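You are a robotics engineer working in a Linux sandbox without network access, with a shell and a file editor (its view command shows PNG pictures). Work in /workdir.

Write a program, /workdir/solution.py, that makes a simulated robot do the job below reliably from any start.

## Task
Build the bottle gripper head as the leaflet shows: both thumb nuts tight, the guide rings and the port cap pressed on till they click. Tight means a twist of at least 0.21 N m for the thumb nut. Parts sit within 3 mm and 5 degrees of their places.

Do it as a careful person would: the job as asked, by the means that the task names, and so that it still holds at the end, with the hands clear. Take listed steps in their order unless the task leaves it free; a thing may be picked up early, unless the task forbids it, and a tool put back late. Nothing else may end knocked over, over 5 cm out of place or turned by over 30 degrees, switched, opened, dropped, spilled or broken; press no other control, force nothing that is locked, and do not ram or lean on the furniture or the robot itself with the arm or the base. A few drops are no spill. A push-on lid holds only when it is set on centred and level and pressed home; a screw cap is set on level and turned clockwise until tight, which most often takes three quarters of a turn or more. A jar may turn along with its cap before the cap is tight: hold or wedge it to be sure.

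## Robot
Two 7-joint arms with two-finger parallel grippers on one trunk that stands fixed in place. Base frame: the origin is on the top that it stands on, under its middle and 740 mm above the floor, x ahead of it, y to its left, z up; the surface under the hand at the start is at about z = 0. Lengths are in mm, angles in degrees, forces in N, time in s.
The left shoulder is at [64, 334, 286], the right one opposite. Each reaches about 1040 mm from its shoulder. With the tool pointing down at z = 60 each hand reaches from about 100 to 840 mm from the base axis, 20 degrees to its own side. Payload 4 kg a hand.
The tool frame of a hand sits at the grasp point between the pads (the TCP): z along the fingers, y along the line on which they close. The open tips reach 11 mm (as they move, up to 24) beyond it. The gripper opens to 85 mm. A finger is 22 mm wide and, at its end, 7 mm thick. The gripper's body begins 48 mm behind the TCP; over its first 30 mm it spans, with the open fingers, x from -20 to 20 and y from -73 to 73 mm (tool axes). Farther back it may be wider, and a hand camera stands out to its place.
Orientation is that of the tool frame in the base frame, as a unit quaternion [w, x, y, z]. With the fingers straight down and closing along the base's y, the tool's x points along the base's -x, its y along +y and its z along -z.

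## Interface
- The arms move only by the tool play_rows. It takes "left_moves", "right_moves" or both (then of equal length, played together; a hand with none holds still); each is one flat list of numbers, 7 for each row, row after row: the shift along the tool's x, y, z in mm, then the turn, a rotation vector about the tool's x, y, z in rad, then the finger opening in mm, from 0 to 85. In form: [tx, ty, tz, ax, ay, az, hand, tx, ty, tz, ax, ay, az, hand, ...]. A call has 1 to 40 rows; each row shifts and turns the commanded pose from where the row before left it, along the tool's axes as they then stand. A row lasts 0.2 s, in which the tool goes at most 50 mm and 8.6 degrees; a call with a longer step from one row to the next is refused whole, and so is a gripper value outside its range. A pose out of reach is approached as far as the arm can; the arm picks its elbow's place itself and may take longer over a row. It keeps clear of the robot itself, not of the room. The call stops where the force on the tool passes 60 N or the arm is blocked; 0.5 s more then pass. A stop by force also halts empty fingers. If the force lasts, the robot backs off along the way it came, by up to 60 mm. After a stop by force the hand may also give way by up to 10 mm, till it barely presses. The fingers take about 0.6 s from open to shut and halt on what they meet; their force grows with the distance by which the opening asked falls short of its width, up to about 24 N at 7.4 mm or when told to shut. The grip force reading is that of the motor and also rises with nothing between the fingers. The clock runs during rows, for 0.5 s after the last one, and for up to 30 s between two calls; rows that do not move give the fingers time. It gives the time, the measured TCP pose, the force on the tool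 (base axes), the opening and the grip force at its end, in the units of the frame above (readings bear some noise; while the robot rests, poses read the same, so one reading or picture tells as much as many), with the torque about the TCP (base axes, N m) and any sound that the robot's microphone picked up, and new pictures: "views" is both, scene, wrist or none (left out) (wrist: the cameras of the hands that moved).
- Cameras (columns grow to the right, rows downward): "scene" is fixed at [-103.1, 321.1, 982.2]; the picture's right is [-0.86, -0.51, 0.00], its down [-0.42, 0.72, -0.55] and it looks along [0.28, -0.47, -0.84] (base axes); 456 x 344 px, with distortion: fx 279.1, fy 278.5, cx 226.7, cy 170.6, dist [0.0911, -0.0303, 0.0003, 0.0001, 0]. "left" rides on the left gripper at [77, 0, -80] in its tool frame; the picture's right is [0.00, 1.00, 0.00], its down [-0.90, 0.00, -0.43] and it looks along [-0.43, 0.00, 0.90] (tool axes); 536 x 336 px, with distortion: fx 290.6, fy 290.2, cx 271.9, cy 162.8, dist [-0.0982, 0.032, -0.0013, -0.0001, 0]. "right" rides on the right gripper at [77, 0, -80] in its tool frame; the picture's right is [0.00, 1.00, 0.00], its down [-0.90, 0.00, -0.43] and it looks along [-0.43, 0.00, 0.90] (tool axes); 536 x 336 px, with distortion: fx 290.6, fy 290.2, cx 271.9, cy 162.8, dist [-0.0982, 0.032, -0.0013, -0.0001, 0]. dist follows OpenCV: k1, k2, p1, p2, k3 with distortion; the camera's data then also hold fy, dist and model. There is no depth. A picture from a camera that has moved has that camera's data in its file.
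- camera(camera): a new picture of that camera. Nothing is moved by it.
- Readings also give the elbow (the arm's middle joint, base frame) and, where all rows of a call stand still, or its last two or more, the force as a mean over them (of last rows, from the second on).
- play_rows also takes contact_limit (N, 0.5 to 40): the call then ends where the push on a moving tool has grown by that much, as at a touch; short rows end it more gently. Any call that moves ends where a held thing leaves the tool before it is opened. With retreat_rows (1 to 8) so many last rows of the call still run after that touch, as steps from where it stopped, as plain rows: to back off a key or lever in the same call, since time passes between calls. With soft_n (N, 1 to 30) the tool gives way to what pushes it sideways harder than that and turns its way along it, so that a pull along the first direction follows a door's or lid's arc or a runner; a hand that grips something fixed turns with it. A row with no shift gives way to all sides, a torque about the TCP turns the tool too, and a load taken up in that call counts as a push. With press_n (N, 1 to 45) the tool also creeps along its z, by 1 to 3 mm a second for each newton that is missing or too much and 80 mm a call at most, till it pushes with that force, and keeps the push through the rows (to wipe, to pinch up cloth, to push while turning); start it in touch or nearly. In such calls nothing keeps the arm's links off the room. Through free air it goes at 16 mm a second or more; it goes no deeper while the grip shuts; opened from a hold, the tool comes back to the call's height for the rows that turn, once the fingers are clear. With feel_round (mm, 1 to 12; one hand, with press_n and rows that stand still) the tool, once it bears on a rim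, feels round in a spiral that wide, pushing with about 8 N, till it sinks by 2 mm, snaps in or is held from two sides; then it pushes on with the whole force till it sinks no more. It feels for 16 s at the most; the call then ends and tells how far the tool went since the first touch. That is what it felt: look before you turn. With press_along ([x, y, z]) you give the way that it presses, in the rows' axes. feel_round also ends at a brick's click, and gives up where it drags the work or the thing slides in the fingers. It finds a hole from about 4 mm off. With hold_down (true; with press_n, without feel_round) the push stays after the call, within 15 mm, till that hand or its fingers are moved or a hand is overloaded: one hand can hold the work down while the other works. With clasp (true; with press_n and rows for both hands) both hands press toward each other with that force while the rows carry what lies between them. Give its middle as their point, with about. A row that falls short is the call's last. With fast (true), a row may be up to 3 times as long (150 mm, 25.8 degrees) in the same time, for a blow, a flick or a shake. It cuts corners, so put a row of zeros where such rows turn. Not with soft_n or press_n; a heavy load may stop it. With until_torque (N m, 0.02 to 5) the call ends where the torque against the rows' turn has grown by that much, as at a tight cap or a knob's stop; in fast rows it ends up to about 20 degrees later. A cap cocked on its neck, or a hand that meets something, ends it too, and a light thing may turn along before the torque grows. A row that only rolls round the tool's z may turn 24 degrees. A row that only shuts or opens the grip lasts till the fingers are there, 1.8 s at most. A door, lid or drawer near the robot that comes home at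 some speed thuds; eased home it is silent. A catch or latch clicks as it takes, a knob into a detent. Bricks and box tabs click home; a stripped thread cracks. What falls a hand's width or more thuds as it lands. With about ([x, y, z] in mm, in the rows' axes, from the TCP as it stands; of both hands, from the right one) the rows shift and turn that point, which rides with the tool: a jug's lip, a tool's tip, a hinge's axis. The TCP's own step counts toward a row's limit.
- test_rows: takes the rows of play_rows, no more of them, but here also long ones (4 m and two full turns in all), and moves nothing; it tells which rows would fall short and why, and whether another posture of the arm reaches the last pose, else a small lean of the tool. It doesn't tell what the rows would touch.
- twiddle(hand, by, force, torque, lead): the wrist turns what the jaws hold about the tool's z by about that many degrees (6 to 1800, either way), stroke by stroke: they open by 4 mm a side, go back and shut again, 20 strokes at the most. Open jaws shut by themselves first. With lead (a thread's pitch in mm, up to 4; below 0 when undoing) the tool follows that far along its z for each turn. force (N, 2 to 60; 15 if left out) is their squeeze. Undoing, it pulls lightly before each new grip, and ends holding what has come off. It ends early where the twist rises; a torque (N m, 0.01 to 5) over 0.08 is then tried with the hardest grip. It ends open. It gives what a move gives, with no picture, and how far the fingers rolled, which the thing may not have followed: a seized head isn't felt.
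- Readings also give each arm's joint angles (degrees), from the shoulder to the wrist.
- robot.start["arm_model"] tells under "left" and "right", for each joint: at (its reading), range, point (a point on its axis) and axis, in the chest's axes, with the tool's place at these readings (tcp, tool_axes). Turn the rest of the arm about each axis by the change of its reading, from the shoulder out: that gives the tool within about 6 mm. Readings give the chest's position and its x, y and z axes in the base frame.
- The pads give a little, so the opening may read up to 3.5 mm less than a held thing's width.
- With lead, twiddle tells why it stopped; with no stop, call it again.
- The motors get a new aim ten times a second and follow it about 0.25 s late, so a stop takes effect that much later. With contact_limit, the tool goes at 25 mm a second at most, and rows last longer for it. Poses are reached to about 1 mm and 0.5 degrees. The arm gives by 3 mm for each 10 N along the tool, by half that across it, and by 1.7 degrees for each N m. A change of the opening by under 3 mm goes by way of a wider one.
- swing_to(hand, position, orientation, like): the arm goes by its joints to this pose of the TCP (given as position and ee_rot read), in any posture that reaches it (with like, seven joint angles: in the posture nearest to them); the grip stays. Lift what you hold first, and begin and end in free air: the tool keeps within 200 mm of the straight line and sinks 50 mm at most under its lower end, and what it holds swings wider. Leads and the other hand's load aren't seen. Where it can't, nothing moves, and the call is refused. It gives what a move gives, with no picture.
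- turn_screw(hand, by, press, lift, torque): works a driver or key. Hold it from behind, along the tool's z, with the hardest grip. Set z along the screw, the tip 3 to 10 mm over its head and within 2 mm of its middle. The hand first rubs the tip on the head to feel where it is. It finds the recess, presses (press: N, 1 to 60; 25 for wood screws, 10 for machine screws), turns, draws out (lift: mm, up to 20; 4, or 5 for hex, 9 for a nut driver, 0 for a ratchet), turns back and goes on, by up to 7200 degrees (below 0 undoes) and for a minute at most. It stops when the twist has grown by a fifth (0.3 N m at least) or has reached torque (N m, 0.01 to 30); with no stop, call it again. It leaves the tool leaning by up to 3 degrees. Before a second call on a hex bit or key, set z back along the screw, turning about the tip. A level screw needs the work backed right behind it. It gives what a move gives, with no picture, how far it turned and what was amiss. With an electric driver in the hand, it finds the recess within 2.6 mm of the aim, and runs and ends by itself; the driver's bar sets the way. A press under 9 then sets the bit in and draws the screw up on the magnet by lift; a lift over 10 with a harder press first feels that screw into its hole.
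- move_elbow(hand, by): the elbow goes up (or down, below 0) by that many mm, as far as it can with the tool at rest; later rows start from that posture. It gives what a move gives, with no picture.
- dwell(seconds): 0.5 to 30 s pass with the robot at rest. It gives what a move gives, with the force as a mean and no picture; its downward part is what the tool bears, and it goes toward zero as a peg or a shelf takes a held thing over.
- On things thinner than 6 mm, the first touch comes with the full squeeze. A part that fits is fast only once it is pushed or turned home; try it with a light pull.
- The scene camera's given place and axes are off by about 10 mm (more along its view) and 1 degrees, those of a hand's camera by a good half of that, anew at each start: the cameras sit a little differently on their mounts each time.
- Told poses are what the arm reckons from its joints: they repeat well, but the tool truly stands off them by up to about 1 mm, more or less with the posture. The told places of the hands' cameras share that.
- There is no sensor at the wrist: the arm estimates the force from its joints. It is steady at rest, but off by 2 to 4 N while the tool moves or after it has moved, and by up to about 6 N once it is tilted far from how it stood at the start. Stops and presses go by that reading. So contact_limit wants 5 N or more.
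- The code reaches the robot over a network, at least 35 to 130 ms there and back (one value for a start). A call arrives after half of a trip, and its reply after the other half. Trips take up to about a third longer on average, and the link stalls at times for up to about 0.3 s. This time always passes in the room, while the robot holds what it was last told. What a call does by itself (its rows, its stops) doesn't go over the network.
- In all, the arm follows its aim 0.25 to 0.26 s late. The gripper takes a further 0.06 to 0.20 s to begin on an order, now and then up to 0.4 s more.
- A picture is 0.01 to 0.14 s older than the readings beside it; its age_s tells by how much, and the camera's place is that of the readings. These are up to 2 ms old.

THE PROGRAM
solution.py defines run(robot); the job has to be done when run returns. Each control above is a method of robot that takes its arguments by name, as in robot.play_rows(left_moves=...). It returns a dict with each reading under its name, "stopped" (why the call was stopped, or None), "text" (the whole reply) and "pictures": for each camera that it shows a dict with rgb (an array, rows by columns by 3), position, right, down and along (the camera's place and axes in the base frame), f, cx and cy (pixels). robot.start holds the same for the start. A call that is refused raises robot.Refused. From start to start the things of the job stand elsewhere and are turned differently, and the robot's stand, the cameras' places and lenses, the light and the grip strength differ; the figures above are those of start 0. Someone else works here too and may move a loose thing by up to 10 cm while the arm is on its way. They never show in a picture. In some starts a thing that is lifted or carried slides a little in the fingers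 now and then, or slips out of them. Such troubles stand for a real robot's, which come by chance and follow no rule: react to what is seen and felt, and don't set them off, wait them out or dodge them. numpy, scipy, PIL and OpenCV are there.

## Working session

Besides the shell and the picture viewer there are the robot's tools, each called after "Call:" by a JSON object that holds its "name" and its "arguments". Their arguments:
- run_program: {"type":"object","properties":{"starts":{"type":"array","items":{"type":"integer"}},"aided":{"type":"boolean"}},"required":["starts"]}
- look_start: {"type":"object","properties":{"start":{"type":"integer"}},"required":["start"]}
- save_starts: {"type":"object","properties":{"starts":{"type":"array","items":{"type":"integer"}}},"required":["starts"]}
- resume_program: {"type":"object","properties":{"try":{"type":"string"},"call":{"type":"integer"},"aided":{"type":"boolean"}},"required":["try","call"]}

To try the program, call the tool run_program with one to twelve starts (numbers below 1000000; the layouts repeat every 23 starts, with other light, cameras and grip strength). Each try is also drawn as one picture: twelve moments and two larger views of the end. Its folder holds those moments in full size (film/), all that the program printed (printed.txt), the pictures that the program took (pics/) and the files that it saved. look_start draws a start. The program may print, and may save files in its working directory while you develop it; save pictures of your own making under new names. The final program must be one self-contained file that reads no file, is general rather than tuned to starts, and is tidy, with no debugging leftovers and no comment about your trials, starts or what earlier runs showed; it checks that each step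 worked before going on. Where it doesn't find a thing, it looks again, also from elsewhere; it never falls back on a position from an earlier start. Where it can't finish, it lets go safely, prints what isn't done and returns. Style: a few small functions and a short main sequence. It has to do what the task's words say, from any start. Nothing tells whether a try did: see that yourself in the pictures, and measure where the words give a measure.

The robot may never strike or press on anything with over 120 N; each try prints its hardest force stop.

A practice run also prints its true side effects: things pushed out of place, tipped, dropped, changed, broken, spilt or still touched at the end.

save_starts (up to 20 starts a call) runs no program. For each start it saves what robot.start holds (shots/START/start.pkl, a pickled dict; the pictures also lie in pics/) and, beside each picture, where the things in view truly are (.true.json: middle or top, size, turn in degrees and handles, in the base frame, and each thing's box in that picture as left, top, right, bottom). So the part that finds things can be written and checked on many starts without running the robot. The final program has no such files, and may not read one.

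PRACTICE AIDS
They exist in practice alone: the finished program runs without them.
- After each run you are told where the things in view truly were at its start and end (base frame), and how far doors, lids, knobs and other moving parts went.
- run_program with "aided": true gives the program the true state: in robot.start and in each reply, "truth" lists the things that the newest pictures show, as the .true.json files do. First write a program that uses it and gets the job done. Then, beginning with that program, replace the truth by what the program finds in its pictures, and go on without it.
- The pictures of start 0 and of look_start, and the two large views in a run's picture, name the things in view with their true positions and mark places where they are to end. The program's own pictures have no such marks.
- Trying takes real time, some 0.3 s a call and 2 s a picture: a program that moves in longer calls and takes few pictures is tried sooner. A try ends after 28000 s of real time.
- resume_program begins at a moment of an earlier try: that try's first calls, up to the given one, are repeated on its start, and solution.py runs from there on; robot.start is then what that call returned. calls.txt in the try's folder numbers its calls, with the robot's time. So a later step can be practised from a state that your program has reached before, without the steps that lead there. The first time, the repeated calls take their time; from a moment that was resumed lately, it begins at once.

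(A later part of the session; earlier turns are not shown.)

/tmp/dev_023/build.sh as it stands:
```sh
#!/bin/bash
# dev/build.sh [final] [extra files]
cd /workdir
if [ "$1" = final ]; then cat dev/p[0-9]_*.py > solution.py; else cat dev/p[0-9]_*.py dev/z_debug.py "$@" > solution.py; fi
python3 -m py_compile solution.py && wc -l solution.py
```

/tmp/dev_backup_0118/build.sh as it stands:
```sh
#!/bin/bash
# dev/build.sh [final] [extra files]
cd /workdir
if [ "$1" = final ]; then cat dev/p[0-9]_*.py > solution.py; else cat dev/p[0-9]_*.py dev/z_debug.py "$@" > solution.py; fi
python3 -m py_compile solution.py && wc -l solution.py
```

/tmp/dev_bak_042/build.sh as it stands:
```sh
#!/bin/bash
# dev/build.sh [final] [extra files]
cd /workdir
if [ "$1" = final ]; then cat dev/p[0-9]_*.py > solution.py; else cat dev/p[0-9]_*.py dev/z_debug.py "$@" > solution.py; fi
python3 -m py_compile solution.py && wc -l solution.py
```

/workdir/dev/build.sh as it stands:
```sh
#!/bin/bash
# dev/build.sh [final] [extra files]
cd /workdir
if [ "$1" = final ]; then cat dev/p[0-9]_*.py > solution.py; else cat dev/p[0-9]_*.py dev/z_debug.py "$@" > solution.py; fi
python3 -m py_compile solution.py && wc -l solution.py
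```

Call:
{"name": "run_program", "arguments": {"starts": [126,127,128,129,130,131,132,133,134,135,136,137], "aided": false}}

```text
start 126: the program ran to its end; ended at 1063 s after 505 calls; force stops 0; side effects: none; picture: runs/047_start126/film.png
truly, at the start (base frame, mm): buffer ring middle [121.0, 186.0, 4.0], turned -5.0 degrees; rubber liner middle [132.0, 14.0, 26.0], turned -140.0 degrees; gripper bell middle [298.0, 414.0, 35.0], turned 19.0 degrees; rubber liner middle [322.0, -524.0, 26.0], turned 75.0 degrees; buffer ring middle [287.0, 327.0, 4.0], turned 148.0 degrees; gripper bell middle [156.0, 293.0, 35.0], turned -151.0 degrees; rubber liner middle [389.0, -421.0, 26.0], turned -34.0 degrees; clamp plate middle [308.0, 20.0, 12.0], turned -97.0 degrees; guide ring middle [320.0, -236.0, 10.0], turned -155.0 degrees; guide ring middle [67.0, -125.0, 10.0], turned 83.0 degrees; guide ring middle [145.0, -528.0, 10.0], turned 91.0 degrees; thumb nut middle [225.0, -336.0, 14.0], turned 141.0 degrees; thumb nut middle [404.0, -282.0, 14.0], turned 89.0 degrees; port cap middle [173.0, -302.0, 12.0], turned 149.0 degrees; leaflet middle [524.0, -15.0, 133.0], turned -88.0 degrees
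truly, at the end (base frame, mm): buffer ring middle [215.0, 32.0, 49.0], turned 25.0 degrees; gripper bell middle [215.0, 33.0, 88.0], turned 59.0 degrees; rubber liner middle [215.0, -51.0, 97.0], turned -131.0 degrees; buffer ring middle [214.0, -132.0, 49.0], turned -78.0 degrees; gripper bell middle [215.0, -50.0, 88.0], turned -20.0 degrees; rubber liner middle [215.0, 32.0, 97.0], turned 177.0 degrees; gripper bell middle [215.0, -133.0, 88.0], turned -101.0 degrees; rubber liner middle [216.0, -133.0, 97.0], turned -24.0 degrees; clamp plate middle [215.0, -50.0, 62.0], turned -90.0 degrees; guide ring middle [215.0, -50.0, 125.0], turned -155.0 degrees; guide ring middle [215.0, 33.0, 125.0], turned 83.0 degrees; guide ring middle [215.0, -133.0, 125.0], turned -115.0 degrees; thumb nut middle [215.0, -197.0, 79.0], turned 73.0 degrees; thumb nut middle [215.0, 97.0, 79.0], turned 78.0 degrees; port cap middle [153.0, -50.0, 47.0], turned 20.0 degrees
Trouble: a guide ring slipped out of the fingers.
sim 1063 s, real 1648 s, cpu 76 s, calls 505

start 127: the program ran to its end; ended at 977 s after 425 calls; force stops 0; side effects: none; picture: runs/047_start127/film.png
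truly, at the start (base frame, mm): buffer ring middle [296.0, 214.0, 4.0], turned 27.0 degrees; gripper bell middle [98.0, -142.0, 35.0], turned -31.0 degrees; rubber liner middle [9.0, -450.0, 26.0], turned -84.0 degrees; buffer ring middle [146.0, 35.0, 4.0], turned -13.0 degrees; gripper bell middle [184.0, 301.0, 35.0], turned 88.0 degrees; rubber liner middle [52.0, -234.0, 26.0], turned 156.0 degrees; buffer ring middle [432.0, 271.0, 4.0], turned -123.0 degrees; gripper bell middle [167.0, 410.0, 35.0], turned 65.0 degrees; rubber liner middle [450.0, -431.0, 26.0], turned -8.0 degrees; clamp plate middle [429.0, 1.0, 12.0], turned -94.0 degrees; guide ring middle [177.0, -431.0, 10.0], turned 124.0 degrees; guide ring middle [377.0, -351.0, 10.0], turned 21.0 degrees; guide ring middle [309.0, -469.0, 10.0], turned -9.0 degrees; thumb nut middle [435.0, -261.0, 14.0], turned -81.0 degrees; thumb nut middle [511.0, -432.0, 14.0], turned -150.0 degrees; port cap middle [172.0, -291.0, 12.0], turned -159.0 degrees
truly, at the end (base frame, mm): gripper bell middle [266.0, -18.0, 88.0], turned -52.0 degrees; rubber liner middle [9.0, -450.0, 26.0], turned -84.0 degrees; gripper bell middle [265.0, -101.0, 88.0], turned 88.0 degrees; rubber liner middle [52.0, -234.0, 26.0], turned 156.0 degrees; gripper bell middle [265.0, -183.0, 88.0], turned 15.0 degrees; rubber liner middle [450.0, -431.0, 26.0], turned -8.0 degrees; clamp plate middle [265.0, -101.0, 62.0], turned -90.0 degrees; guide ring middle [177.0, -431.0, 10.0], turned 124.0 degrees; guide ring middle [377.0, -351.0, 10.0], turned 21.0 degrees; guide ring middle [309.0, -469.0, 10.0], turned -9.0 degrees; thumb nut middle [265.0, 47.0, 79.0], turned -103.0 degrees; thumb nut middle [256.0, -317.0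, 14.0], turned 23.0 degrees; port cap middle [172.0, -291.0, 12.0], turned -159.0 degrees
Trouble: a gripper bell is no longer where it was seen.
Trouble: a clamp plate slipped out of the fingers.
Trouble: a thumb nut is not where it was put.
Trouble: a thumb nut cannot be gripped where it is.
Trouble: a thumb nut cannot be gripped where it is.
Trouble: a thumb nut cannot be gripped where it is.
Trouble: a thumb nut cannot be gripped where it is.
Trouble: a thumb nut cannot be gripped where it is.
Trouble: a thumb nut cannot be gripped where it is.
Trouble: a thumb nut cannot be gripped where it is.
Trouble: a thumb nut cannot be gripped where it is.
Trouble: a thumb nut cannot be gripped where it is.
Stopped: the step was tried in vain. Not done: thumb nut, rubber liner, rubber liner, rubber liner, guide ring, guide ring, guide ring, port cap
sim 977 s, real 1559 s, cpu 233 s, calls 425

start 128: the program ran to its end; ended at 1026 s after 469 calls; force stops 0; side effects: none; picture: runs/047_start128/film.png
truly, at the start (base frame, mm): buffer ring middle [-1.0, 159.0, 4.0], turned -135.0 degrees; gripper bell middle [165.0, 392.0, 35.0], turned 14.0 degrees; rubber liner middle [487.0, -130.0, 26.0], turned 74.0 degrees; buffer ring middle [360.0, 468.0, 4.0], turned 122.0 degrees; gripper bell middle [166.0, 497.0, 35.0], turned 0.0 degrees; rubber liner middle [106.0, -194.0, 26.0], turned -117.0 degrees; buffer ring middle [456.0, 399.0, 4.0], turned 165.0 degrees; gripper bell middle [480.0, 501.0, 35.0], turned 97.0 degrees; rubber liner middle [195.0, -313.0, 26.0], turned 165.0 degrees; clamp plate middle [352.0, 245.0, 12.0], turned -103.0 degrees; guide ring middle [399.0, -12.0, 10.0], turned -160.0 degrees; guide ring middle [336.0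, -322.0, 10.0], turned 16.0 degrees; guide ring middle [282.0, -121.0, 10.0], turned 35.0 degrees; thumb nut middle [250.0, 305.0, 14.0], turned 172.0 degrees; port cap middle [376.0, -166.0, 12.0], turned -129.0 degrees; dust mask middle [580.0, 620.0, 32.0], turned -96.0 degrees
truly, at the end (base frame, mm): gripper bell middle [265.0, 18.0, 88.0], turned 91.0 degrees; rubber liner middle [265.0, 99.0, 97.0], turned 71.0 degrees; gripper bell middle [265.0, 183.0, 88.0], turned -80.0 degrees; rubber liner middle [265.0, 17.0, 97.0], turned -125.0 degrees; gripper bell middle [265.0, 100.0, 88.0], turned 96.0 degrees; rubber liner middle [265.0, 183.0, 97.0], turned 166.0 degrees; clamp plate middle [264.0, 100.0, 62.0], turned -90.0 degrees; guide ring middle [265.0, 183.0, 125.0], turned -159.0 degrees; guide ring middle [265.0, 18.0, 125.0], turned 16.0 degrees; guide ring middle [265.0, 100.0, 125.0], turned 45.0 degrees; thumb nut middle [265.0, 247.0, 79.0], turned 148.0 degrees; port cap middle [203.0, 100.0, 47.0], turned -39.0 degrees
Trouble: the fingers did not get a guide ring.
sim 1026 s, real 1536 s, cpu 78 s, calls 469

start 129: the program ran to its end; ended at 1041 s after 513 calls; force stops 0; side effects: none; picture: runs/047_start129/film.png
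truly, at the start (base frame, mm): buffer ring middle [95.0, 57.0, 4.0], turned -152.0 degrees; gripper bell middle [259.0, 81.0, 35.0], turned -92.0 degrees; buffer ring middle [320.0, -5.0, 4.0], turned -84.0 degrees; gripper bell middle [139.0, -20.0, 35.0], turned 21.0 degrees; rubber liner middle [216.0, -359.0, 26.0], turned 1.0 degrees; buffer ring middle [180.0, 135.0, 4.0], turned -148.0 degrees; gripper bell middle [59.0, 190.0, 35.0], turned 118.0 degrees; rubber liner middle [233.0, -643.0, 26.0], turned 102.0 degrees; clamp plate middle [426.0, -47.0, 15.0], turned -98.0 degrees; guide ring middle [135.0, -456.0, 10.0], turned -66.0 degrees; guide ring middle [262.0, -455.0, 10.0], turned -49.0 degrees; guide ring middle [151.0, -578.0, 10.0], turned 72.0 degrees; thumb nut middle [451.0, -438.0, 14.0], turned 98.0 degrees; thumb nut middle [435.0, -495.0, 14.0], turned -19.0 degrees; port cap middle [259.0, -525.0, 12.0], turned -172.0 degrees; leaflet middle [600.0, -248.0, 133.0], turned -92.0 degrees
truly, at the end (base frame, mm): gripper bell middle [264.0, -200.0, 88.0], turned -93.0 degrees; rubber liner middle [264.0, -118.0, 97.0], turned -155.0 degrees; gripper bell middle [264.0, -118.0, 88.0], turned 31.0 degrees; rubber liner middle [265.0, -282.0, 97.0], turned -19.0 degrees; gripper bell middle [265.0, -283.0, 88.0], turned 138.0 degrees; rubber liner middle [265.0, -200.0, 97.0], turned -178.0 degrees; clamp plate middle [265.0, -200.0, 62.0], turned -90.0 degrees; guide ring middle [265.0, -283.0, 125.0], turned -27.0 degrees; guide ring middle [264.0, -118.0, 125.0], turned 22.0 degrees; guide ring middle [264.0, -200.0, 125.0], turned 172.0 degrees; thumb nut middle [265.0, -347.0, 79.0], turned 72.0 degrees; thumb nut middle [265.0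, -53.0, 79.0], turned 89.0 degrees; port cap middle [203.0, -200.0, 47.0], turned -13.0 degrees
Trouble: a guide ring is no longer where it was seen.
sim 1041 s, real 1590 s, cpu 83 s, calls 513

start 130: the program ran to its end; ended at 1029 s after 491 calls; force stops 0; side effects: none; picture: runs/047_start130/film.png
truly, at the start (base frame, mm): buffer ring middle [413.0, 226.0, 4.0], turned 171.0 degrees; gripper bell middle [109.0, -91.0, 35.0], turned -55.0 degrees; rubber liner middle [452.0, -589.0, 26.0], turned 19.0 degrees; buffer ring middle [309.0, 36.0, 4.0], turned 12.0 degrees; gripper bell middle [262.0, 116.0, 35.0], turned -165.0 degrees; rubber liner middle [214.0, -455.0, 26.0], turned 37.0 degrees; buffer ring middle [56.0, 229.0, 4.0], turned -135.0 degrees; gripper bell middle [112.0, 91.0, 35.0], turned -2.0 degrees; rubber liner middle [420.0, -414.0, 26.0], turned -97.0 degrees; clamp plate middle [371.0, -117.0, 16.0], turned -97.0 degrees; guide ring middle [226.0, -534.0, 10.0], turned -174.0 degrees; guide ring middle [292.0, -445.0, 10.0], turned 167.0 degrees; thumb nut middle [399.0, -354.0, 14.0], turned -31.0 degrees; thumb nut middle [171.0, -280.0, 14.0], turned 168.0 degrees; port cap middle [189.0, -386.0, 12.0], turned 41.0 degrees; leaflet middle [579.0, -200.0, 133.0], turned -90.0 degrees
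truly, at the end (base frame, mm): gripper bell middle [265.0, -282.0, 88.0], turned -55.0 degrees; rubber liner middle [265.0, -200.0, 97.0], turned 102.0 degrees; gripper bell middle [264.0, -200.0, 88.0], turned -165.0 degrees; rubber liner middle [265.0, -282.0, 97.0], turned 68.0 degrees; gripper bell middle [264.0, -118.0, 88.0], turned -1.0 degrees; rubber liner middle [264.0, -118.0, 97.0], turned -99.0 degrees; clamp plate middle [264.0, -200.0, 62.0], turned -90.0 degrees; guide ring middle [264.0, -200.0, 125.0], turned -134.0 degrees; guide ring middle [265.0, -282.0, 125.0], turned -28.0 degrees; guide ring middle [264.0, -118.0, 125.0], turned -133.0 degrees; thumb nut middle [265.0, -53.0, 79.0], turned -53.0 degrees; thumb nut middle [265.0, -347.0, 79.0], turned -145.0 degrees; port cap middle [203.0, -200.0, 47.0], turned -169.0 degrees
sim 1029 s, real 1526 s, cpu 99 s, calls 491

start 131: the program ran to its end; ended at 1258 s after 535 calls; force stops 0; side effects: none; picture: runs/047_start131/film.png
truly, at the start (base frame, mm): buffer ring middle [505.0, -29.0, 4.0], turned -125.0 degrees; gripper bell middle [411.0, 85.0, 35.0], turned -178.0 degrees; rubber liner middle [333.0, -646.0, 26.0], turned 127.0 degrees; buffer ring middle [165.0, -37.0, 4.0], turned -165.0 degrees; gripper bell middle [277.0, 34.0, 35.0], turned -94.0 degrees; rubber liner middle [217.0, -759.0, 26.0], turned -24.0 degrees; buffer ring middle [62.0, 124.0, 4.0], turned 54.0 degrees; gripper bell middle [188.0, 210.0, 35.0], turned -130.0 degrees; rubber liner middle [489.0, -668.0, 26.0], turned -172.0 degrees; clamp plate middle [385.0, -166.0, 17.0], turned -88.0 degrees; guide ring middle [64.0, -434.0, 10.0], turned 83.0 degrees; guide ring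 middle [321.0, -515.0, 10.0], turned -150.0 degrees; guide ring middle [100.0, -701.0, 10.0], turned 79.0 degrees; thumb nut middle [166.0, -687.0, 14.0], turned -75.0 degrees; port cap middle [405.0, -597.0, 12.0], turned 108.0 degrees; leaflet middle [560.0, -321.0, 133.0], turned -97.0 degrees
truly, at the end (base frame, mm): gripper bell middle [264.0, -217.0, 88.0], turned -157.0 degrees; rubber liner middle [264.0, -383.0, 97.0], turned 125.0 degrees; gripper bell middle [265.0, -383.0, 88.0], turned -134.0 degrees; rubber liner middle [265.0, -301.0, 97.0], turned 79.0 degrees; gripper bell middle [264.0, -300.0, 88.0], turned -122.0 degrees; rubber liner middle [265.0, -217.0, 97.0], turned -163.0 degrees; clamp plate middle [265.0, -300.0, 62.0], turned -90.0 degrees; guide ring middle [265.0, -383.0, 125.0], turned 127.0 degrees; guide ring middle [264.0, -300.0, 125.0], turned -134.0 degrees; guide ring middle [264.0, -217.0, 125.0], turned 169.0 degrees; thumb nut middle [265.0, -153.0, 79.0], turned 176.0 degrees; thumb nut middle [265.0, -447.0, 79.0], turned -105.0 degrees; port cap middle [203.0, -300.0, 47.0], turned 146.0 degrees; miniature bottle middle [220.0, 837.0, 69.0], turned -90.0 degrees
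Trouble: a gripper bell slipped out of the fingers.
Trouble: a thumb nut is not the way up that it seemed.
sim 1258 s, real 1908 s, cpu 136 s, calls 535

start 132: the program ran to its end; ended at 660 s after 282 calls; force stops 0; side effects: none; picture: runs/047_start132/film.png
truly, at the start (base frame, mm): buffer ring middle [233.0, 518.0, 4.0], turned -46.0 degrees; gripper bell middle [252.0, 319.0, 35.0], turned 60.0 degrees; rubber liner middle [424.0, -224.0, 26.0], turned -39.0 degrees; buffer ring middle [458.0, 489.0, 4.0], turned -106.0 degrees; gripper bell middle [150.0, 425.0, 35.0], turned -150.0 degrees; rubber liner middle [381.0, -158.0, 26.0], turned 84.0 degrees; buffer ring middle [186.0, 245.0, 4.0], turned 7.0 degrees; rubber liner middle [216.0, -66.0, 26.0], turned -45.0 degrees; clamp plate middle [386.0, 120.0, 17.0], turned -93.0 degrees; guide ring middle [235.0, -355.0, 10.0], turned -91.0 degrees; guide ring middle [106.0, -205.0, 10.0], turned -104.0 degrees; guide ring middle [264.0, -478.0, 10.0], turned -16.0 degrees; thumb nut middle [332.0, -250.0, 14.0], turned -132.0 degrees; thumb nut middle [109.0, -72.0, 14.0], turned -153.0 degrees; port cap middle [354.0, -331.0, 12.0], turned 123.0 degrees; leaflet middle [573.0, 67.0, 133.0], turned -96.0 degrees
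truly, at the end (base frame, mm): buffer ring middle [265.0, -82.0, 49.0], turned -122.0 degrees; gripper bell middle [252.0, 319.0, 35.0], turned 60.0 degrees; gripper bell middle [150.0, 425.0, 35.0], turned -150.0 degrees; gripper bell middle [93.0, 179.0, 35.0], turned -54.0 degrees; rubber liner middle [216.0, -66.0, 26.0], turned -45.0 degrees; clamp plate middle [482.0, 398.0, 3.0], turned 0.0 degrees; guide ring middle [235.0, -355.0, 10.0], turned -91.0 degrees; guide ring middle [106.0, -205.0, 10.0], turned -104.0 degrees; guide ring middle [264.0, -478.0, 10.0], turned -16.0 degrees; thumb nut middle [332.0, -250.0, 14.0], turned -132.0 degrees; thumb nut middle [109.0, -72.0, 14.0], turned -153.0 degrees; port cap middle [354.0, -331.0, 12.0], turned 123.0 degrees
Trouble: a buffer ring slipped out of the fingers.
Stopped: no buffer ring was found within reach. Not done: buffer ring, gripper bell, gripper bell, gripper bell, clamp plate, thumb nut, thumb nut, rubber liner, rubber liner, rubber liner, guide ring, guide ring, guide ring, port cap
sim 660 s, real 901 s, cpu 68 s, calls 282

start 133: the program ran to its end; ended at 1029 s after 493 calls; force stops 0; side effects: none; picture: runs/047_start133/film.png
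truly, at the start (base frame, mm): gripper bell middle [260.0, 610.0, 35.0], turned 22.0 degrees; rubber liner middle [359.0, 107.0, 26.0], turned -54.0 degrees; buffer ring middle [331.0, 263.0, 4.0], turned 2.0 degrees; gripper bell middle [406.0, 593.0, 35.0], turned 167.0 degrees; rubber liner middle [401.0, -289.0, 26.0], turned -14.0 degrees; buffer ring middle [327.0, 428.0, 4.0], turned 62.0 degrees; gripper bell middle [113.0, 654.0, 35.0], turned 178.0 degrees; rubber liner middle [235.0, -164.0, 26.0], turned -35.0 degrees; clamp plate middle [390.0, 330.0, 17.0], turned -90.0 degrees; guide ring middle [152.0, 147.0, 10.0], turned 86.0 degrees; guide ring middle [378.0, -53.0, 10.0], turned 133.0 degrees; guide ring middle [115.0, -218.0, 10.0], turned -120.0 degrees; thumb nut middle [402.0, 31.0, 14.0], turned 174.0 degrees; thumb nut middle [142.0, 55.0, 14.0], turned 13.0 degrees; port cap middle [381.0, -210.0, 12.0], turned 68.0 degrees; dust mask middle [580.0, 720.0, 32.0], turned -96.0 degrees
truly, at the end (base frame, mm): gripper bell middle [265.0, 117.0, 88.0], turned 23.0 degrees; rubber liner middle [265.0, 281.0, 97.0], turned -55.0 degrees; gripper bell middle [265.0, 282.0, 88.0], turned 167.0 degrees; rubber liner middle [265.0, 199.0, 97.0], turned 36.0 degrees; gripper bell middle [264.0, 200.0, 88.0], turned 78.0 degrees; rubber liner middle [265.0, 117.0, 97.0], turned -38.0 degrees; clamp plate middle [265.0, 199.0, 62.0], turned 90.0 degrees; guide ring middle [265.0, 282.0, 125.0], turned 86.0 degrees; guide ring middle [264.0, 200.0, 125.0], turned 133.0 degrees; guide ring middle [265.0, 117.0, 125.0], turned -179.0 degrees; thumb nut middle [265.0, 347.0, 79.0], turned -169.0 degrees; thumb nut middle [265.0, 53.0, 79.0],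 turned 22.0 degrees
sim 1029 s, real 1527 s, cpu 65 s, calls 493

start 134: the program ran to its end; ended at 1335 s after 578 calls; force stops 0; side effects: none; picture: runs/047_start134/film.png
truly, at the start (base frame, mm): buffer ring middle [326.0, 360.0, 4.0], turned -42.0 degrees; rubber liner middle [387.0, -64.0, 26.0], turned -17.0 degrees; gripper bell middle [273.0, 470.0, 35.0], turned -121.0 degrees; rubber liner middle [271.0, -82.0, 26.0], turned 86.0 degrees; buffer ring middle [471.0, 473.0, 4.0], turned 91.0 degrees; gripper bell middle [363.0, 652.0, 35.0], turned -22.0 degrees; rubber liner middle [187.0, -165.0, 26.0], turned -10.0 degrees; clamp plate middle [390.0, 330.0, 17.0], turned -90.0 degrees; guide ring middle [103.0, 58.0, 10.0], turned -37.0 degrees; guide ring middle [285.0, -191.0, 10.0], turned -34.0 degrees; guide ring middle [105.0, -218.0, 10.0], turned 134.0 degrees; thumb nut middle [305.0, -3.0, 14.0], turned -45.0 degrees; thumb nut middle [185.0, 154.0, 14.0], turned 105.0 degrees; port cap middle [393.0, 4.0, 12.0], turned -72.0 degrees; leaflet middle [554.0, 140.0, 133.0], turned -91.0 degrees; dust mask middle [580.0, 720.0, 32.0], turned -96.0 degrees
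truly, at the end (base frame, mm): gripper bell middle [265.0, 118.0, 88.0], turned -18.0 degrees; rubber liner middle [265.0, 201.0, 97.0], turned 14.0 degrees; gripper bell middle [265.0, 283.0, 88.0], turned 110.0 degrees; rubber liner middle [265.0, 283.0, 97.0], turned 88.0 degrees; gripper bell middle [265.0, 200.0, 88.0], turned -32.0 degrees; rubber liner middle [264.0, 118.0, 97.0], turned -9.0 degrees; clamp plate middle [265.0, 201.0, 62.0], turned -90.0 degrees; guide ring middle [265.0, 283.0, 125.0], turned -15.0 degrees; guide ring middle [265.0, 200.0, 125.0], turned -34.0 degrees; guide ring middle [265.0, 118.0, 125.0], turned 74.0 degrees; thumb nut middle [265.0, 53.0, 79.0], turned -26.0 degrees; port cap middle [203.0, 200.0, 47.0], turned -64.0 degrees
Trouble: a gripper bell slipped out of the fingers.
Trouble: a thumb nut slipped out of the fingers.
Trouble: there is no room to grip a thumb nut.
sim 1335 s, real 1991 s, cpu 230 s, calls 578

start 135: the program ran to its end; ended at 1019 s after 479 calls; force stops 0; side effects: none; picture: runs/047_start135/film.png
truly, at the start (base frame, mm): buffer ring middle [175.0, 596.0, 4.0], turned 43.0 degrees; gripper bell middle [68.0, 466.0, 35.0], turned -126.0 degrees; rubber liner middle [167.0, -328.0, 26.0], turned -45.0 degrees; buffer ring middle [279.0, 264.0, 4.0], turned 63.0 degrees; gripper bell middle [170.0, 315.0, 35.0], turned -102.0 degrees; rubber liner middle [347.0, -77.0, 26.0], turned 111.0 degrees; buffer ring middle [414.0, 381.0, 4.0], turned -7.0 degrees; gripper bell middle [306.0, 448.0, 35.0], turned 105.0 degrees; rubber liner middle [250.0, -234.0, 26.0], turned 70.0 degrees; clamp plate middle [359.0, 135.0, 14.0], turned -89.0 degrees; guide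 ring middle [380.0, -206.0, 10.0], turned -116.0 degrees; guide ring middle [130.0, -97.0, 10.0], turned 57.0 degrees; guide ring middle [374.0, -462.0, 10.0], turned -127.0 degrees; thumb nut middle [47.0, -185.0, 14.0], turned 65.0 degrees; thumb nut middle [87.0, 41.0, 14.0], turned 148.0 degrees; port cap middle [315.0, -147.0, 12.0], turned -101.0 degrees
truly, at the end (base frame, mm): gripper bell middle [215.0, -32.0, 88.0], turned 95.0 degrees; rubber liner middle [215.0, -33.0, 97.0], turned -56.0 degrees; gripper bell middle [215.0, 133.0, 88.0], turned -73.0 degrees; rubber liner middle [215.0, 132.0, 97.0], turned 123.0 degrees; gripper bell middle [215.0, 50.0, 88.0], turned 2.0 degrees; rubber liner middle [215.0, 50.0, 97.0], turned 71.0 degrees; clamp plate middle [215.0, 51.0, 62.0], turned -90.0 degrees; guide ring middle [215.0, 50.0, 125.0], turned -116.0 degrees; guide ring middle [215.0, 133.0, 125.0], turned 46.0 degrees; thumb nut middle [215.0, -97.0, 79.0], turned 95.0 degrees; thumb nut middle [215.0, 197.0, 79.0], turned 156.0 degrees
Trouble: a gripper bell is no longer where it was seen.
sim 1019 s, real 1510 s, cpu 87 s, calls 479

start 136: the program ran to its end; ended at 1044 s after 508 calls; force stops 0; side effects: none; picture: runs/047_start136/film.png
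truly, at the start (base frame, mm): buffer ring middle [176.0, 356.0, 4.0], turned -22.0 degrees; rubber liner middle [379.0, -204.0, 26.0], turned -145.0 degrees; buffer ring middle [180.0, 647.0, 4.0], turned 169.0 degrees; gripper bell middle [389.0, 666.0, 35.0], turned 106.0 degrees; rubber liner middle [176.0, 148.0, 26.0], turned -172.0 degrees; buffer ring middle [383.0, 526.0, 4.0], turned -131.0 degrees; rubber liner middle [211.0, -3.0, 26.0], turned 70.0 degrees; clamp plate middle [390.0, 330.0, 17.0], turned -90.0 degrees; guide ring middle [336.0, -10.0, 10.0], turned -63.0 degrees; guide ring middle [392.0, -125.0, 10.0], turned -27.0 degrees; guide ring middle [124.0, -154.0, 10.0], turned -29.0 degrees; thumb nut middle [415.0, 54.0, 14.0], turned -130.0 degrees; thumb nut middle [304.0, -89.0, 14.0], turned 138.0 degrees; port cap middle [308.0, -233.0, 12.0], turned 57.0 degrees; leaflet middle [592.0, 162.0, 133.0], turned -94.0 degrees; dust mask middle [580.0, 720.0, 32.0], turned -96.0 degrees
truly, at the end (base frame, mm): gripper bell middle [265.0, 117.0, 88.0], turned -166.0 degrees; rubber liner middle [265.0, 200.0, 97.0], turned -114.0 degrees; gripper bell middle [264.0, 200.0, 88.0], turned 16.0 degrees; rubber liner middle [264.0, 117.0, 97.0], turned -172.0 degrees; gripper bell middle [265.0, 283.0, 88.0], turned -133.0 degrees; rubber liner middle [264.0, 282.0, 97.0], turned 71.0 degrees; clamp plate middle [265.0, 200.0, 62.0], turned -90.0 degrees; guide ring middle [265.0, 283.0, 125.0], turned -33.0 degrees; guide ring middle [264.0, 200.0, 125.0], turned -27.0 degrees; guide ring middle [265.0, 117.0, 125.0], turned -23.0 degrees; thumb nut middle [265.0, 53.0, 79.0], turned 173.0 degrees
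Trouble: the fingers did not get a thumb nut.
sim 1044 s, real 1521 s, cpu 70 s, calls 508

start 137: the program ran to its end; ended at 1083 s after 534 calls; force stops 0; side effects: none; picture: runs/047_start137/film.png
truly, at the start (base frame, mm): buffer ring middle [314.0, 387.0, 4.0], turned -7.0 degrees; gripper bell middle [58.0, -110.0, 35.0], turned 6.0 degrees; rubber liner middle [120.0, -527.0, 26.0], turned 151.0 degrees; buffer ring middle [284.0, 75.0, 4.0], turned -103.0 degrees; gripper bell middle [107.0, 221.0, 35.0], turned -80.0 degrees; rubber liner middle [95.0, -457.0, 26.0], turned 147.0 degrees; buffer ring middle [182.0, 352.0, 4.0], turned -156.0 degrees; gripper bell middle [64.0, 96.0, 35.0], turned -75.0 degrees; rubber liner middle [-13.0, -169.0, 26.0], turned -115.0 degrees; clamp plate middle [292.0, 53.0, 17.0], turned -92.0 degrees; guide ring middle [-65.0, -356.0, 10.0], turned -114.0 degrees; guide ring middle [342.0, -412.0, 10.0], turned -164.0 degrees; guide ring middle [266.0, -519.0, 10.0], turned 81.0 degrees; thumb nut middle [303.0, -306.0, 14.0], turned -87.0 degrees; thumb nut middle [224.0, -306.0, 14.0], turned -133.0 degrees; leaflet middle [485.0, -48.0, 133.0], turned -84.0 degrees
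truly, at the end (base frame, mm): gripper bell middle [165.0, -100.0, 88.0], turned 5.0 degrees; rubber liner middle [165.0, -17.0, 97.0], turned -87.0 degrees; gripper bell middle [166.0, -183.0, 88.0], turned -10.0 degrees; rubber liner middle [166.0, -183.0, 97.0], turned -104.0 degrees; gripper bell middle [165.0, -17.0, 88.0], turned -74.0 degrees; rubber liner middle [165.0, -100.0, 97.0], turned -123.0 degrees; clamp plate middle [165.0, -100.0, 62.0], turned -90.0 degrees; guide ring middle [166.0, -183.0, 125.0], turned 96.0 degrees; guide ring middle [165.0, -100.0, 125.0], turned -134.0 degrees; guide ring middle [165.0, -17.0, 125.0], turned 148.0 degrees; thumb nut middle [165.0, 47.0, 79.0], turned -158.0 degrees; thumb nut middle [165.0, -247.0, 79.0], turned -81.0 degrees; port cap middle [103.0, -100.0, 47.0], turned -153.0 degrees
sim 1082 s, real 1607 s, cpu 73 s, calls 534
```

```bash
cd /workdir; dev/build.sh final
```

```text
1436 solution.py
```

```bash
cd /workdir; grep -n "MOUNT (thumb" runs/047_start127/log.txt; awk '/MOUNT \(thumb/{n++} n>=2' runs/047_start127/log.txt | cut -c1-240 | head -90
```

```text
306: 407.7 MOUNT (thumb nut, [-147.     0.    73.5])
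405: 626.7 MOUNT (thumb nut, [147.    0.   73.5])
 626.7 MOUNT (thumb nut, [147.    0.   73.5])
 626.7    plan -> (<thumb nut [ 510.8 -432.6    0. ] [0. 0. 0.]>, right, <thumb nut [ 5.3  0.  39.2] [180.  -7. 180.]>, None) cpu 0.4
 626.7 PICK (<thumb nut [ 510.8 -432.6    0. ] [0. 0. 0.]>, right, <thumb nut [ 5.3  0.  39.2] [180.  -7. 180.]>)
 633.1    #289 l play_ 27  [ 61.1 689.4 403.6] [-90.2  -0.3  -0. ] w 40.2 F [ 0.1  0.1 -1.1] Tz 0.04 j -85 6 5 f0  
 633.9    #290 l play_ 1  [ 61.6 690.1 400.5] [-90.2   0.2  -0.3] w 40.2 F [-0.5 -0.6  0.4] Tz -0.1 j -85 6 5 f0  
 635.4    #291 r play_ 3  [  60.7 -690.1  399.7] [89.8 -0.2 -0. ] w 38.2 F [-1.1 -1.7  1.1] Tz 0.14 j -75 6 17 f0  
 639.4    #292 r play_ 17  [ 510.3 -431.   109.2] [160.1   7.3  -0.2] w 38.2 F [-1.5 -1.   2.4] Tz 0.13 j -20 39 -11 f0  
 639.4    picture v054 #293 pick
 639.4    fit in confirm <thumb nut [ 510.8 -432.6    0. ] [0. 0. 0.]> moved [-0.4  0.2  0. ] [0. 0. 0.] share 0.70
 641.5    #294 r play_ 1 {'contact_limit': 10.0} [ 509.4 -433.    74.8] [160.    6.9  -0.1] w 38.2 F [-0.4  1.2  3.6] Tz 0.2 j -20 42 -10 f0  
 643.5    #295 r play_ 1 {'contact_limit': 8.0} [ 510.6 -431.2   39.6] [160.    7.    0.4] w 38.2 F [-0.3  1.4  2.3] Tz 0.27 j -20 45 -11 f0  
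 645.0    #296 r play_ 3  [ 510.6 -431.7   39.5] [159.9   7.    0.4] w 27.7 F [0.2 0.6 3. ] Tz 0.22 j -20 45 -11 f34  
 646.1    #297 r play_ 3  [ 508.8 -432.4  110.1] [160.   7.  -0.] w 27.7 F [-1.7  0.2 -1.4] Tz 0.12 j -21 38 -12 f34  
 646.1 INSERT (right, [147.    0.   73.5])
 649.9    #298 r play_ 12  [ 265.5 -247.2  171.5] [-129.9    6.8    0.2] w 27.7 F [-1.5  0.8  0.8] Tz 0.26 j -6 7 -35 f34  
 649.9    picture v055 #299 insert
 649.9    fit in check_grip <thumb nut [ 265.8 -247.1  132. ] [70.2 -0.3  0.1]> moved [ 0.1 -0.3  0.4] [-0.4 -0.9  0. ] share 0.68
 649.9    fit in measure_head <thing [264.4 -99.4   0. ] [-89.9   0.    0. ]> moved [1.7 0.3 0. ] [ 0.  0. -0.] share 0.61
 650.9    #300 r play_ 1  [ 264.8 -249.   147.6] [-130.1    7.     0.7] w 27.7 F [-0.5 -0.8  2.3] Tz 0.22 j -4 11 -34 f34  
 651.8    #301 r play_ 1  [ 263.9 -246.8  120.1] [-130.     6.9    0.4] w 27.7 F [-2.   0.7  1.3] Tz 0.21 j -3 16 -35 f34  
 652.5    #302 r play_ 1  [ 265.2 -248.   121.3] [-130.     6.9    0.4] w 27.7 F [-1.8  1.2  1.6] Tz 0.21 j -3 16 -35 f34  
 653.8    #303 r play_ 6 {'contact_limit': 8} [ 264.8 -248.9  115.5] [-130.     7.3    0.5] w 27.3 F [-0.3 -0.6  2.3] Tz 0.06 j -2 17 -34 f34 STOP 
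 655.2    #304 r play_ 3  [ 264.8 -248.9  115.5] [-130.     7.3    0.5] w 37.4 F [-0.3 -0.6  2.3] Tz 0.04 j -2 17 -34 f0  
 656.3    #305 r play_ 3  [ 265.  -248.1  185.8] [-130.     7.2    0.6] w 37.4 F [-0.5  0.8 -1.1] Tz 0.04 j -9 5 -38 f0  
 656.3 SHOWS (thumb nut, [147.    0.   73.5])
 656.3    picture v056 #306 shows
 656.3    presence 0.17
 658.6    #307 r play_ 8  [ 247.4 -150.   313.8] [-80.2  19.8  -0.3] w 37.4 F [ 0.6 -1.6 -0.6] Tz -0.08 j 12 9 -53 f0  
 660.1    #308 r play_ 3  [ 247.8 -149.7  313.9] [-80.2  19.8  -0.3] w 84.6 F [ 0.6 -1.9 -0.3] Tz 0.02 j 12 9 -53 f0  
 660.1    picture v057 #309 shows
 660.1    presence 0.30
 665.4    #310 r play_ 19  [ 297.2 -275.5  331.9] [140.2   5.   -0.1] w 84.6 F [ 0.9  1.5 -0.8] Tz 0.13 j -18 -6 -22 f0  
 665.4    picture v058 #311 shows
 665.4    presence 0.17
 665.4    shows -> False cpu 0.2
 665.4 SHOWS (thumb nut, [147.    0.   73.5])
 665.4    picture v059 #312 shows
 665.4    presence 0.11
 669.9    #313 r play_ 19  [ 267.4 -265.9  334.7] [-80.1  -9.7  -0.1] w 84.6 F [ 1.6 -1.   0.8] Tz 0.05 j -2 -13 -3 f0  
 669.9    picture v060 #314 shows
 669.9    presence 0.14
 674.8    #315 r play_ 21  [ 286.1 -284.7  332.3] [120.    5.1  -0.4] w 84.6 F [-1.  -0.7  1.2] Tz 0.08 j -29 -10 -27 f0  
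 674.8    picture v061 #316 shows
 674.8    presence 0.07
 674.8    shows -> False cpu 0.2
 674.8 SEARCH (thumb nut, ([ 264.8 -248.2   73.5], [ 264.8 -248.2   73.5]))
 677.6    #317 r play_ 11  [ 358.9 -213.8  211.3] [-160.1   20.2   -0. ] w 84.6 F [-2.4 -0.9  1.6] Tz 0.15 j -8 29 -41 f0  
 677.6    picture v062 #318 search
 680.5    #319 r play_ 11  [ 285.7 -285.3  230.5] [120.    4.9  -0.4] w 84.6 F [0.5 1.8 0.8] Tz 0.27 j -23 -4 -26 f0  
 680.5    picture v063 #320 search
 680.5    search -> True cpu 4.5
 680.5 TROUBLE in plan a thumb nut cannot be gripped where it is
 680.5 SHOWS (thumb nut, [147.    0.   73.5])
 680.5    picture v064 #321 shows
 680.5    presence 0.17
 692.8    #322 r play_ 11  [ 305.2 -233.5  332.5] [-159.5    5.3   -0.3] w 84.6 F [-0.6 -0.5  0.8] Tz -0.11 j -11 -2 -31 f0  
 692.8    picture v065 #323 shows
 692.8    presence 0.17
 695.1    #324 r play_ 8  [ 342.3 -313.2  314.3] [139.5  20.    0.3] w 84.6 F [-1.9  2.3  2.1] Tz 0.15 j -26 10 -22 f0  
 695.1    picture v066 #325 shows
 695.1    presence 0.16
 695.1    shows -> False cpu 0.2
 695.1 SEARCH (thumb nut, ([ 261.3 -330.5   14. ], [ 261.3 -330.5   14. ]))
 697.3    #326 r play_ 8  [ 242.8 -429.6  210.6] [79.9 20.  -0.2] w 84.6 F [0.8 1.7 2.4] Tz 0.29 j -50 3 1 f0  
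 697.3    picture v067 #327 search
 702.1    #328 r play_ 19  [ 294.2 -303.   231.3] [-139.8    4.9    0. ] w 84.6 F [-1.4 -0.8  0.4] Tz 0.2 j -18 -0 -27 f0  
 702.1    picture v068 #329 search
 711.0    #330 r play_ 19  [ 244.1 -430.1  211.6] [79.9 20.   0.1] w 84.6 F [1.3 0.8 1. ] Tz 0.1 j -46 3 6 f0  
 711.0    picture v069 #331 search
 714.0    #332 r play_ 8  [ 337.7 -394.8  211.9] [140.2  19.8  -0.1] w 84.6 F [-1.  -0.5  0.3] Tz 0.05 j -32 18 -15 f0  
 714.0    picture v070 #333 search
 714.0    search -> False cpu 9.0
 714.0 TROUBLE in plan a thumb nut cannot be gripped where it is
 714.0 SHOWS (thumb nut, [147.    0.   73.5])
 714.0    picture v071 #334 shows
 714.0    presence 0.19
 727.6    #335 r play_ 16  [ 261.9 -266.4  335.7] [-99.9  -9.8  -0. ] w 84.6 F [ 0.4 -1.  -0.2] Tz 0.04 j -24 -17 -18 f0  
 727.6    picture v072 #336 shows
 727.6    presence 0.25
 729.7    #337 r play_ 5  [ 282.8 -149.   313.4] [-100.1   20.1   -0. ] w 84.6 F [-1.5  0.3 -1. ] Tz 0.17 j 10 16 -51 f0  
 729.7    picture v073 #338 shows
 729.7    presence 0.64
 729.7    shows -> False cpu 0.2
 729.7 SEARCH (thumb nut, ([ 261.7 -330.2   14. ], [ 261.7 -330.2   14. ]))
 733.3    #339 r play_ 11  [ 362.8 -329.6  210.6] [-179.7   20.2   -0.5] w 84.6 F [-1.3  0.3  1.1] Tz 0.08 j -17 23 -23 f0  
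 733.3    picture v074 #340 search
 735.7    #341 r play_ 9  [ 251.6 -313.9  233.2] [119.7 -10.2  -0.1] w 84.6 F [ 1.6  0.6 -0.2] Tz -0.01 j -14 -14 -26 f0  
 735.7    picture v075 #342 search
 743.1    #343 r play_ 6  [ 311.8 -416.8  212.7] [120.3  20.3   0.1] w 84.6 F [0.5 1.4 3. ] Tz 0.24 j -34 14 -4 f0  
 743.1    picture v076 #344 search
```

```bash
cd /workdir; grep -n "TROUBLE" runs/047_start132/log.txt | head; awk '/MOUNT \(buffer/{n++} n>=2' runs/047_start132/log.txt | cut -c1-240 | head -70
```

```text
114: 186.1 TROUBLE in insert a buffer ring slipped out of the fingers
332: 654.1 TROUBLE in find no buffer ring was found within reach
333: 654.1 TROUBLE in mount no buffer ring was found within reach
 125.8 MOUNT (buffer ring, [-82.5   0.   45. ])
 125.8    plan -> (<buffer ring [458.7 491.3   0. ] [0. 0. 0.]>, left, <buffer ring [ 3.8  0.  25.6] [180.  -7. 180.]>, None) cpu 0.7
 125.8 PICK (<buffer ring [458.7 491.3   0. ] [0. 0. 0.]>, left, <buffer ring [ 3.8  0.  25.6] [180.  -7. 180.]>)
 132.4    #55 r play_ 24  [  61.1 -688.8  402.2] [90.2 -0.3  0.2] w 49.2 F [1.8 0.5 1. ] Tz 0.02 j -81 6 10 f0  
 134.0    #56 l play_ 3  [ 19.6 676.8 450.7] [-129.8   -4.9   -0.1] w 49.2 F [ 0.2 -0.1  0.1] Tz -0.08 j -56 2 48 f0  
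 138.6    #57 l play_ 19  [458.4 490.6  95.9] [-139.7    7.     0.1] w 49.2 F [-1.  -0.8 -0.9] Tz -0.13 j -10 37 21 f0  
 138.6    picture v020 #58 pick
 138.6    fit in confirm <buffer ring [458.7 491.3   0. ] [0. 0. 0.]> moved [-0.7  0.8  0. ] [0. 0. 0.] share 0.98
 140.8    #59 l play_ 1 {'contact_limit': 10.0} [456.9 492.4  60.8] [-140.3    7.     0.2] w 49.2 F [-1.  0. -1.] Tz 0.01 j -11 40 20 f0  
 143.0    #60 l play_ 1 {'contact_limit': 8.0} [457.4 491.6  26.4] [-139.8    7.    -0.3] w 49.2 F [ 0.  -2.  -0.9] Tz -0.11 j -11 44 19 f0  
 144.6    #61 l play_ 3  [457.4 491.6  26.5] [-139.8    7.    -0.3] w 38.4 F [-0.7 -1.3 -0.9] Tz -0.07 j -11 44 19 f31  
 145.8    #62 l play_ 3  [456.7 491.5  96.4] [-140.3    6.8    0.2] w 38.4 F [ 0.1 -0.4 -0.5] Tz -0.08 j -10 36 21 f31  
 145.8 INSERT (left, [-82.5   0.   45. ])
 151.0    #63 l play_ 19  [267.1  82.5 148.9] [110.4   7.1  -0.1] w 38.4 F [ 0.3  0.  -0.2] Tz -0.15 j 43 20 -12 f31  
 151.0    picture v021 #64 insert
 151.0    fit in check_grip <buffer ring [267.4  81.9 122.4] [-109.8   -0.1   -0.2]> moved [-0.7 -1.  -1.4] [ 0.2 -0.2  0. ] share 0.87
 151.0    fit in measure_head <thing [265.8   0.4   0. ] [-90.   0.   0.]> moved [-0.7 -0.2  0. ] [ 0.   0.  -0.1] share 0.61
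 152.0    #65 l play_ 1  [264.7  84.5 122.2] [109.9   7.1  -0.1] w 38.4 F [ 0.5 -0.2  0.8] Tz 0.01 j 44 23 -11 f31  
 152.8    #66 l play_ 1  [265.9  83.7  97.4] [110.5   6.6  -0.7] w 38.4 F [ 0.2 -0.1  1.7] Tz 0.03 j 45 26 -10 f31  
 153.6    #67 l play_ 1  [265.3  84.5  97.3] [109.9   7.1  -0.1] w 38.4 F [2.4 0.7 0.9] Tz -0.02 j 44 26 -11 f31  
 155.9    #68 l play_ 10 {'contact_limit': 8} [265.2  83.1  72.5] [109.9   6.9  -0.5] w 38.4 F [ 1.3 -4.1 -1. ] Tz -0.01 j 45 29 -10 f31 STOP 
 157.4    #69 l play_ 3  [265.6  84.7  73. ] [109.9   6.9  -0.4] w 48.0 F [ 0.9 -1.6  1. ] Tz 0.0 j 45 29 -10 f0  
 158.7    #70 l play_ 3  [265.4  84.5 143.5] [110.    6.8  -0.4] w 48.0 F [ 2.  -1.6  0.4] Tz -0.11 j 43 20 -12 f0  
 158.7 SHOWS (buffer ring, [-82.5   0.   45. ])
 158.7    picture v022 #71 shows
 158.7    presence 1.94
 158.7    shows -> True cpu 0.1
 158.7 MOUNT (buffer ring, [82.5  0.  45. ])
 158.7    plan -> (<buffer ring [232.5 520.8   0. ] [0. 0. 0.]>, left, <buffer ring [ 5.9  0.  26. ] [180. -14. 180.]>, None) cpu 0.4
 158.7 PICK (<buffer ring [232.5 520.8   0. ] [0. 0. 0.]>, left, <buffer ring [ 5.9  0.  26. ] [180. -14. 180.]>)
 164.0    #72 l play_ 20  [232.9 521.3  97.9] [-140.2   14.2   -0. ] w 48.0 F [ 0.   1.4 -0.5] Tz -0.1 j -25 26 28 f0  
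 165.7    #73 l play_ 3  [232.9 521.1  97.9] [-140.2   14.2   -0. ] w 49.2 F [-0.6  1.6 -0.5] Tz -0.11 j -25 26 28 f0  
 165.7    picture v023 #74 pick
 165.7    fit in confirm <buffer ring [232.5 520.8   0. ] [0. 0. 0.]> moved [ 0.1 -1.2  0. ] [0. 0. 0.] share 0.98
 168.1    #75 l play_ 1 {'contact_limit': 10.0} [232.8 520.7  61.3] [-139.7   13.8   -0.1] w 49.2 F [ 0.3 -0.6  0.9] Tz -0.09 j -27 31 26 f0  
 170.1    #76 l play_ 1 {'contact_limit': 8.0} [233.6 519.5  27.3] [-140.2   13.9   -0. ] w 49.2 F [ 0.5 -0.5  0.5] Tz -0.16 j -30 36 22 f0  
 171.7    #77 l play_ 3  [233.7 519.7  27.5] [-140.2   13.8    0. ] w 39.6 F [ 0.8 -1.3  1.7] Tz -0.13 j -30 36 22 f32  
 173.0    #78 l play_ 3  [233.4 519.9  96.4] [-140.2   14.1    0. ] w 39.6 F [-0.6 -1.4  0.2] Tz -0.1 j -25 26 28 f32  
 173.0 INSERT (left, [82.5  0.  45. ])
 178.4    #79 l play_ 24  [267.5 -82.6 149.5] [139.9  13.8   0.4] w 39.6 F [0.4 0.3 0. ] Tz 0.06 j 57 39 -5 f32  
 178.4    picture v024 #80 insert
 178.4    fit in check_grip <buffer ring [266.7 -82.1 122. ] [-79.8  -0.2  -0.3]> moved [-0.6  0.2 -1. ] [ 0.5  0.9 -0. ] share 0.85
 178.4    fit in measure_head <thing [265.6   1.1   0. ] [-90.1   0.    0. ]> moved [2.2 0.7 0. ] [0.  0.  0.2] share 0.66
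 179.5    #81 l play_ 1  [267.9 -83.7 123.4] [139.6  14.2  -0.3] w 39.6 F [0.5 0.  0.3] Tz 0.08 j 58 41 -5 f32  
 180.3    #82 l play_ 1  [267.5 -83.9  97.8] [140.1  13.7  -0.1] w 39.6 F [ 1.1 -2.1  0.9] Tz -0.04 j 58 43 -4 f32  
 181.3    #83 l play_ 1  [266.5 -84.2  97.9] [140.   13.8   0.3] w 39.6 F [ 1.  -1.2  0.5] Tz 0.02 j 57 43 -5 f32  
 182.7    #84 l play_ 10 {'contact_limit': 8} [267.2 -83.5  93. ] [140.   13.8   0.3] w 39.6 F [1.6 0.6 1. ] Tz 0.06 j 57 43 -5 f32 STOP 
 186.1    #85 l play_ 3 {'press_n': 10, 'feel_round': 3} [267.2 -85.6  75.4] [139.7  13.5   0.2] w 27.6 F [-0.7 -1.8 10. ] Tz -0.08 j 57 45 -5 f1 STOP the left tool went since the first touch: [0.0, -2.1, -17.2] | stopped in row 3 (left han
 186.1 TROUBLE in insert a buffer ring slipped out of the fingers
 186.1 SHOWS (buffer ring, [82.5  0.  45. ])
 186.1    picture v025 #86 shows
 186.1    presence 1.46
 186.1    shows -> True cpu 0.0
 186.1 RUB_DOWN (buffer ring, [266.4 -83.6  53. ])
 188.0    #87 l play_ 3  [268.4 -84.5  76. ] [139.8  13.3   0.1] w 21.2 F [ 0.4  0.9 10.6] Tz -0.09 j 57 45 -5 f1  
 190.9    #88 l play_ 11  [265.5 -82.7 119.7] [100.    0.    0.5] w 20.8 F [ 1.  -0.8 -0.2] Tz 0.02 j 54 34 -14 f0  
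 191.7    #89 l play_ 1  [266.8 -83.4 123.9] [100.    0.3   0.1] w 20.8 F [ 2.2  0.  -0.7] Tz 0.0 j 54 34 -14 f0  
 195.3    #90 l play_ 14 {'contact_limit': 6} [267.2 -83.   74.5] [100.   -0.   -0.2] w 20.8 F [ 0.6 -1.2  0.6] Tz 0.0 j 55 38 -12 f0 STOP 
 197.0    #91 l play_ 2  [265.9 -83.9 124. ] [100.   -0.1  -0.1] w 20.8 F [ 1.4 -1.1  0.4] Tz -0.22 j 54 33 -14 f0  
 197.0    rub_down -> -3.33 cpu 0.2
 197.0 SEARCH (buffer ring, ([266.5 -83.1  65.5], [266.5 -83.1  65.5]))
 200.7    #92 l play_ 15  [305.3 -68.7 229.8] [-159.9    5.    -0.1] w 20.8 F [ 0.3 -1.2  0.8] Tz -0.02 j 60 26 7 f0  
 202.5    #93 l play_ 3  [305.6 -68.7 229.9] [-159.9    5.     0. ] w 84.8 F [ 0.  -1.3  0.5] Tz -0.06 j 60 26 7 f0  
 202.5    picture v026 #94 search
 205.9    #95 l play_ 13  [ 274.5 -124.6  231.3] [100.1   5.1   0.2] w 84.8 F [ 1.2 -1.6 -1.1] Tz -0.06 j 57 34 -14 f0  
 205.9    picture v027 #96 search
 208.4    #97 l play_ 5  [226.5 -14.6 220.3] [120.1 -25.2   0.2] w 84.8 F [ 1.  -0.1 -0.6] Tz -0.03 j 52 2 -15 f0  
 208.4    picture v028 #98 search
 210.9    #99 l play_ 4  [ 287.8 -119.4  231.2] [120.    5.1  -0.5] w 84.8 F [ 1.3 -0.7  0. ] Tz -0.17 j 55 34 -14 f0  
 210.9    picture v029 #100 search
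```

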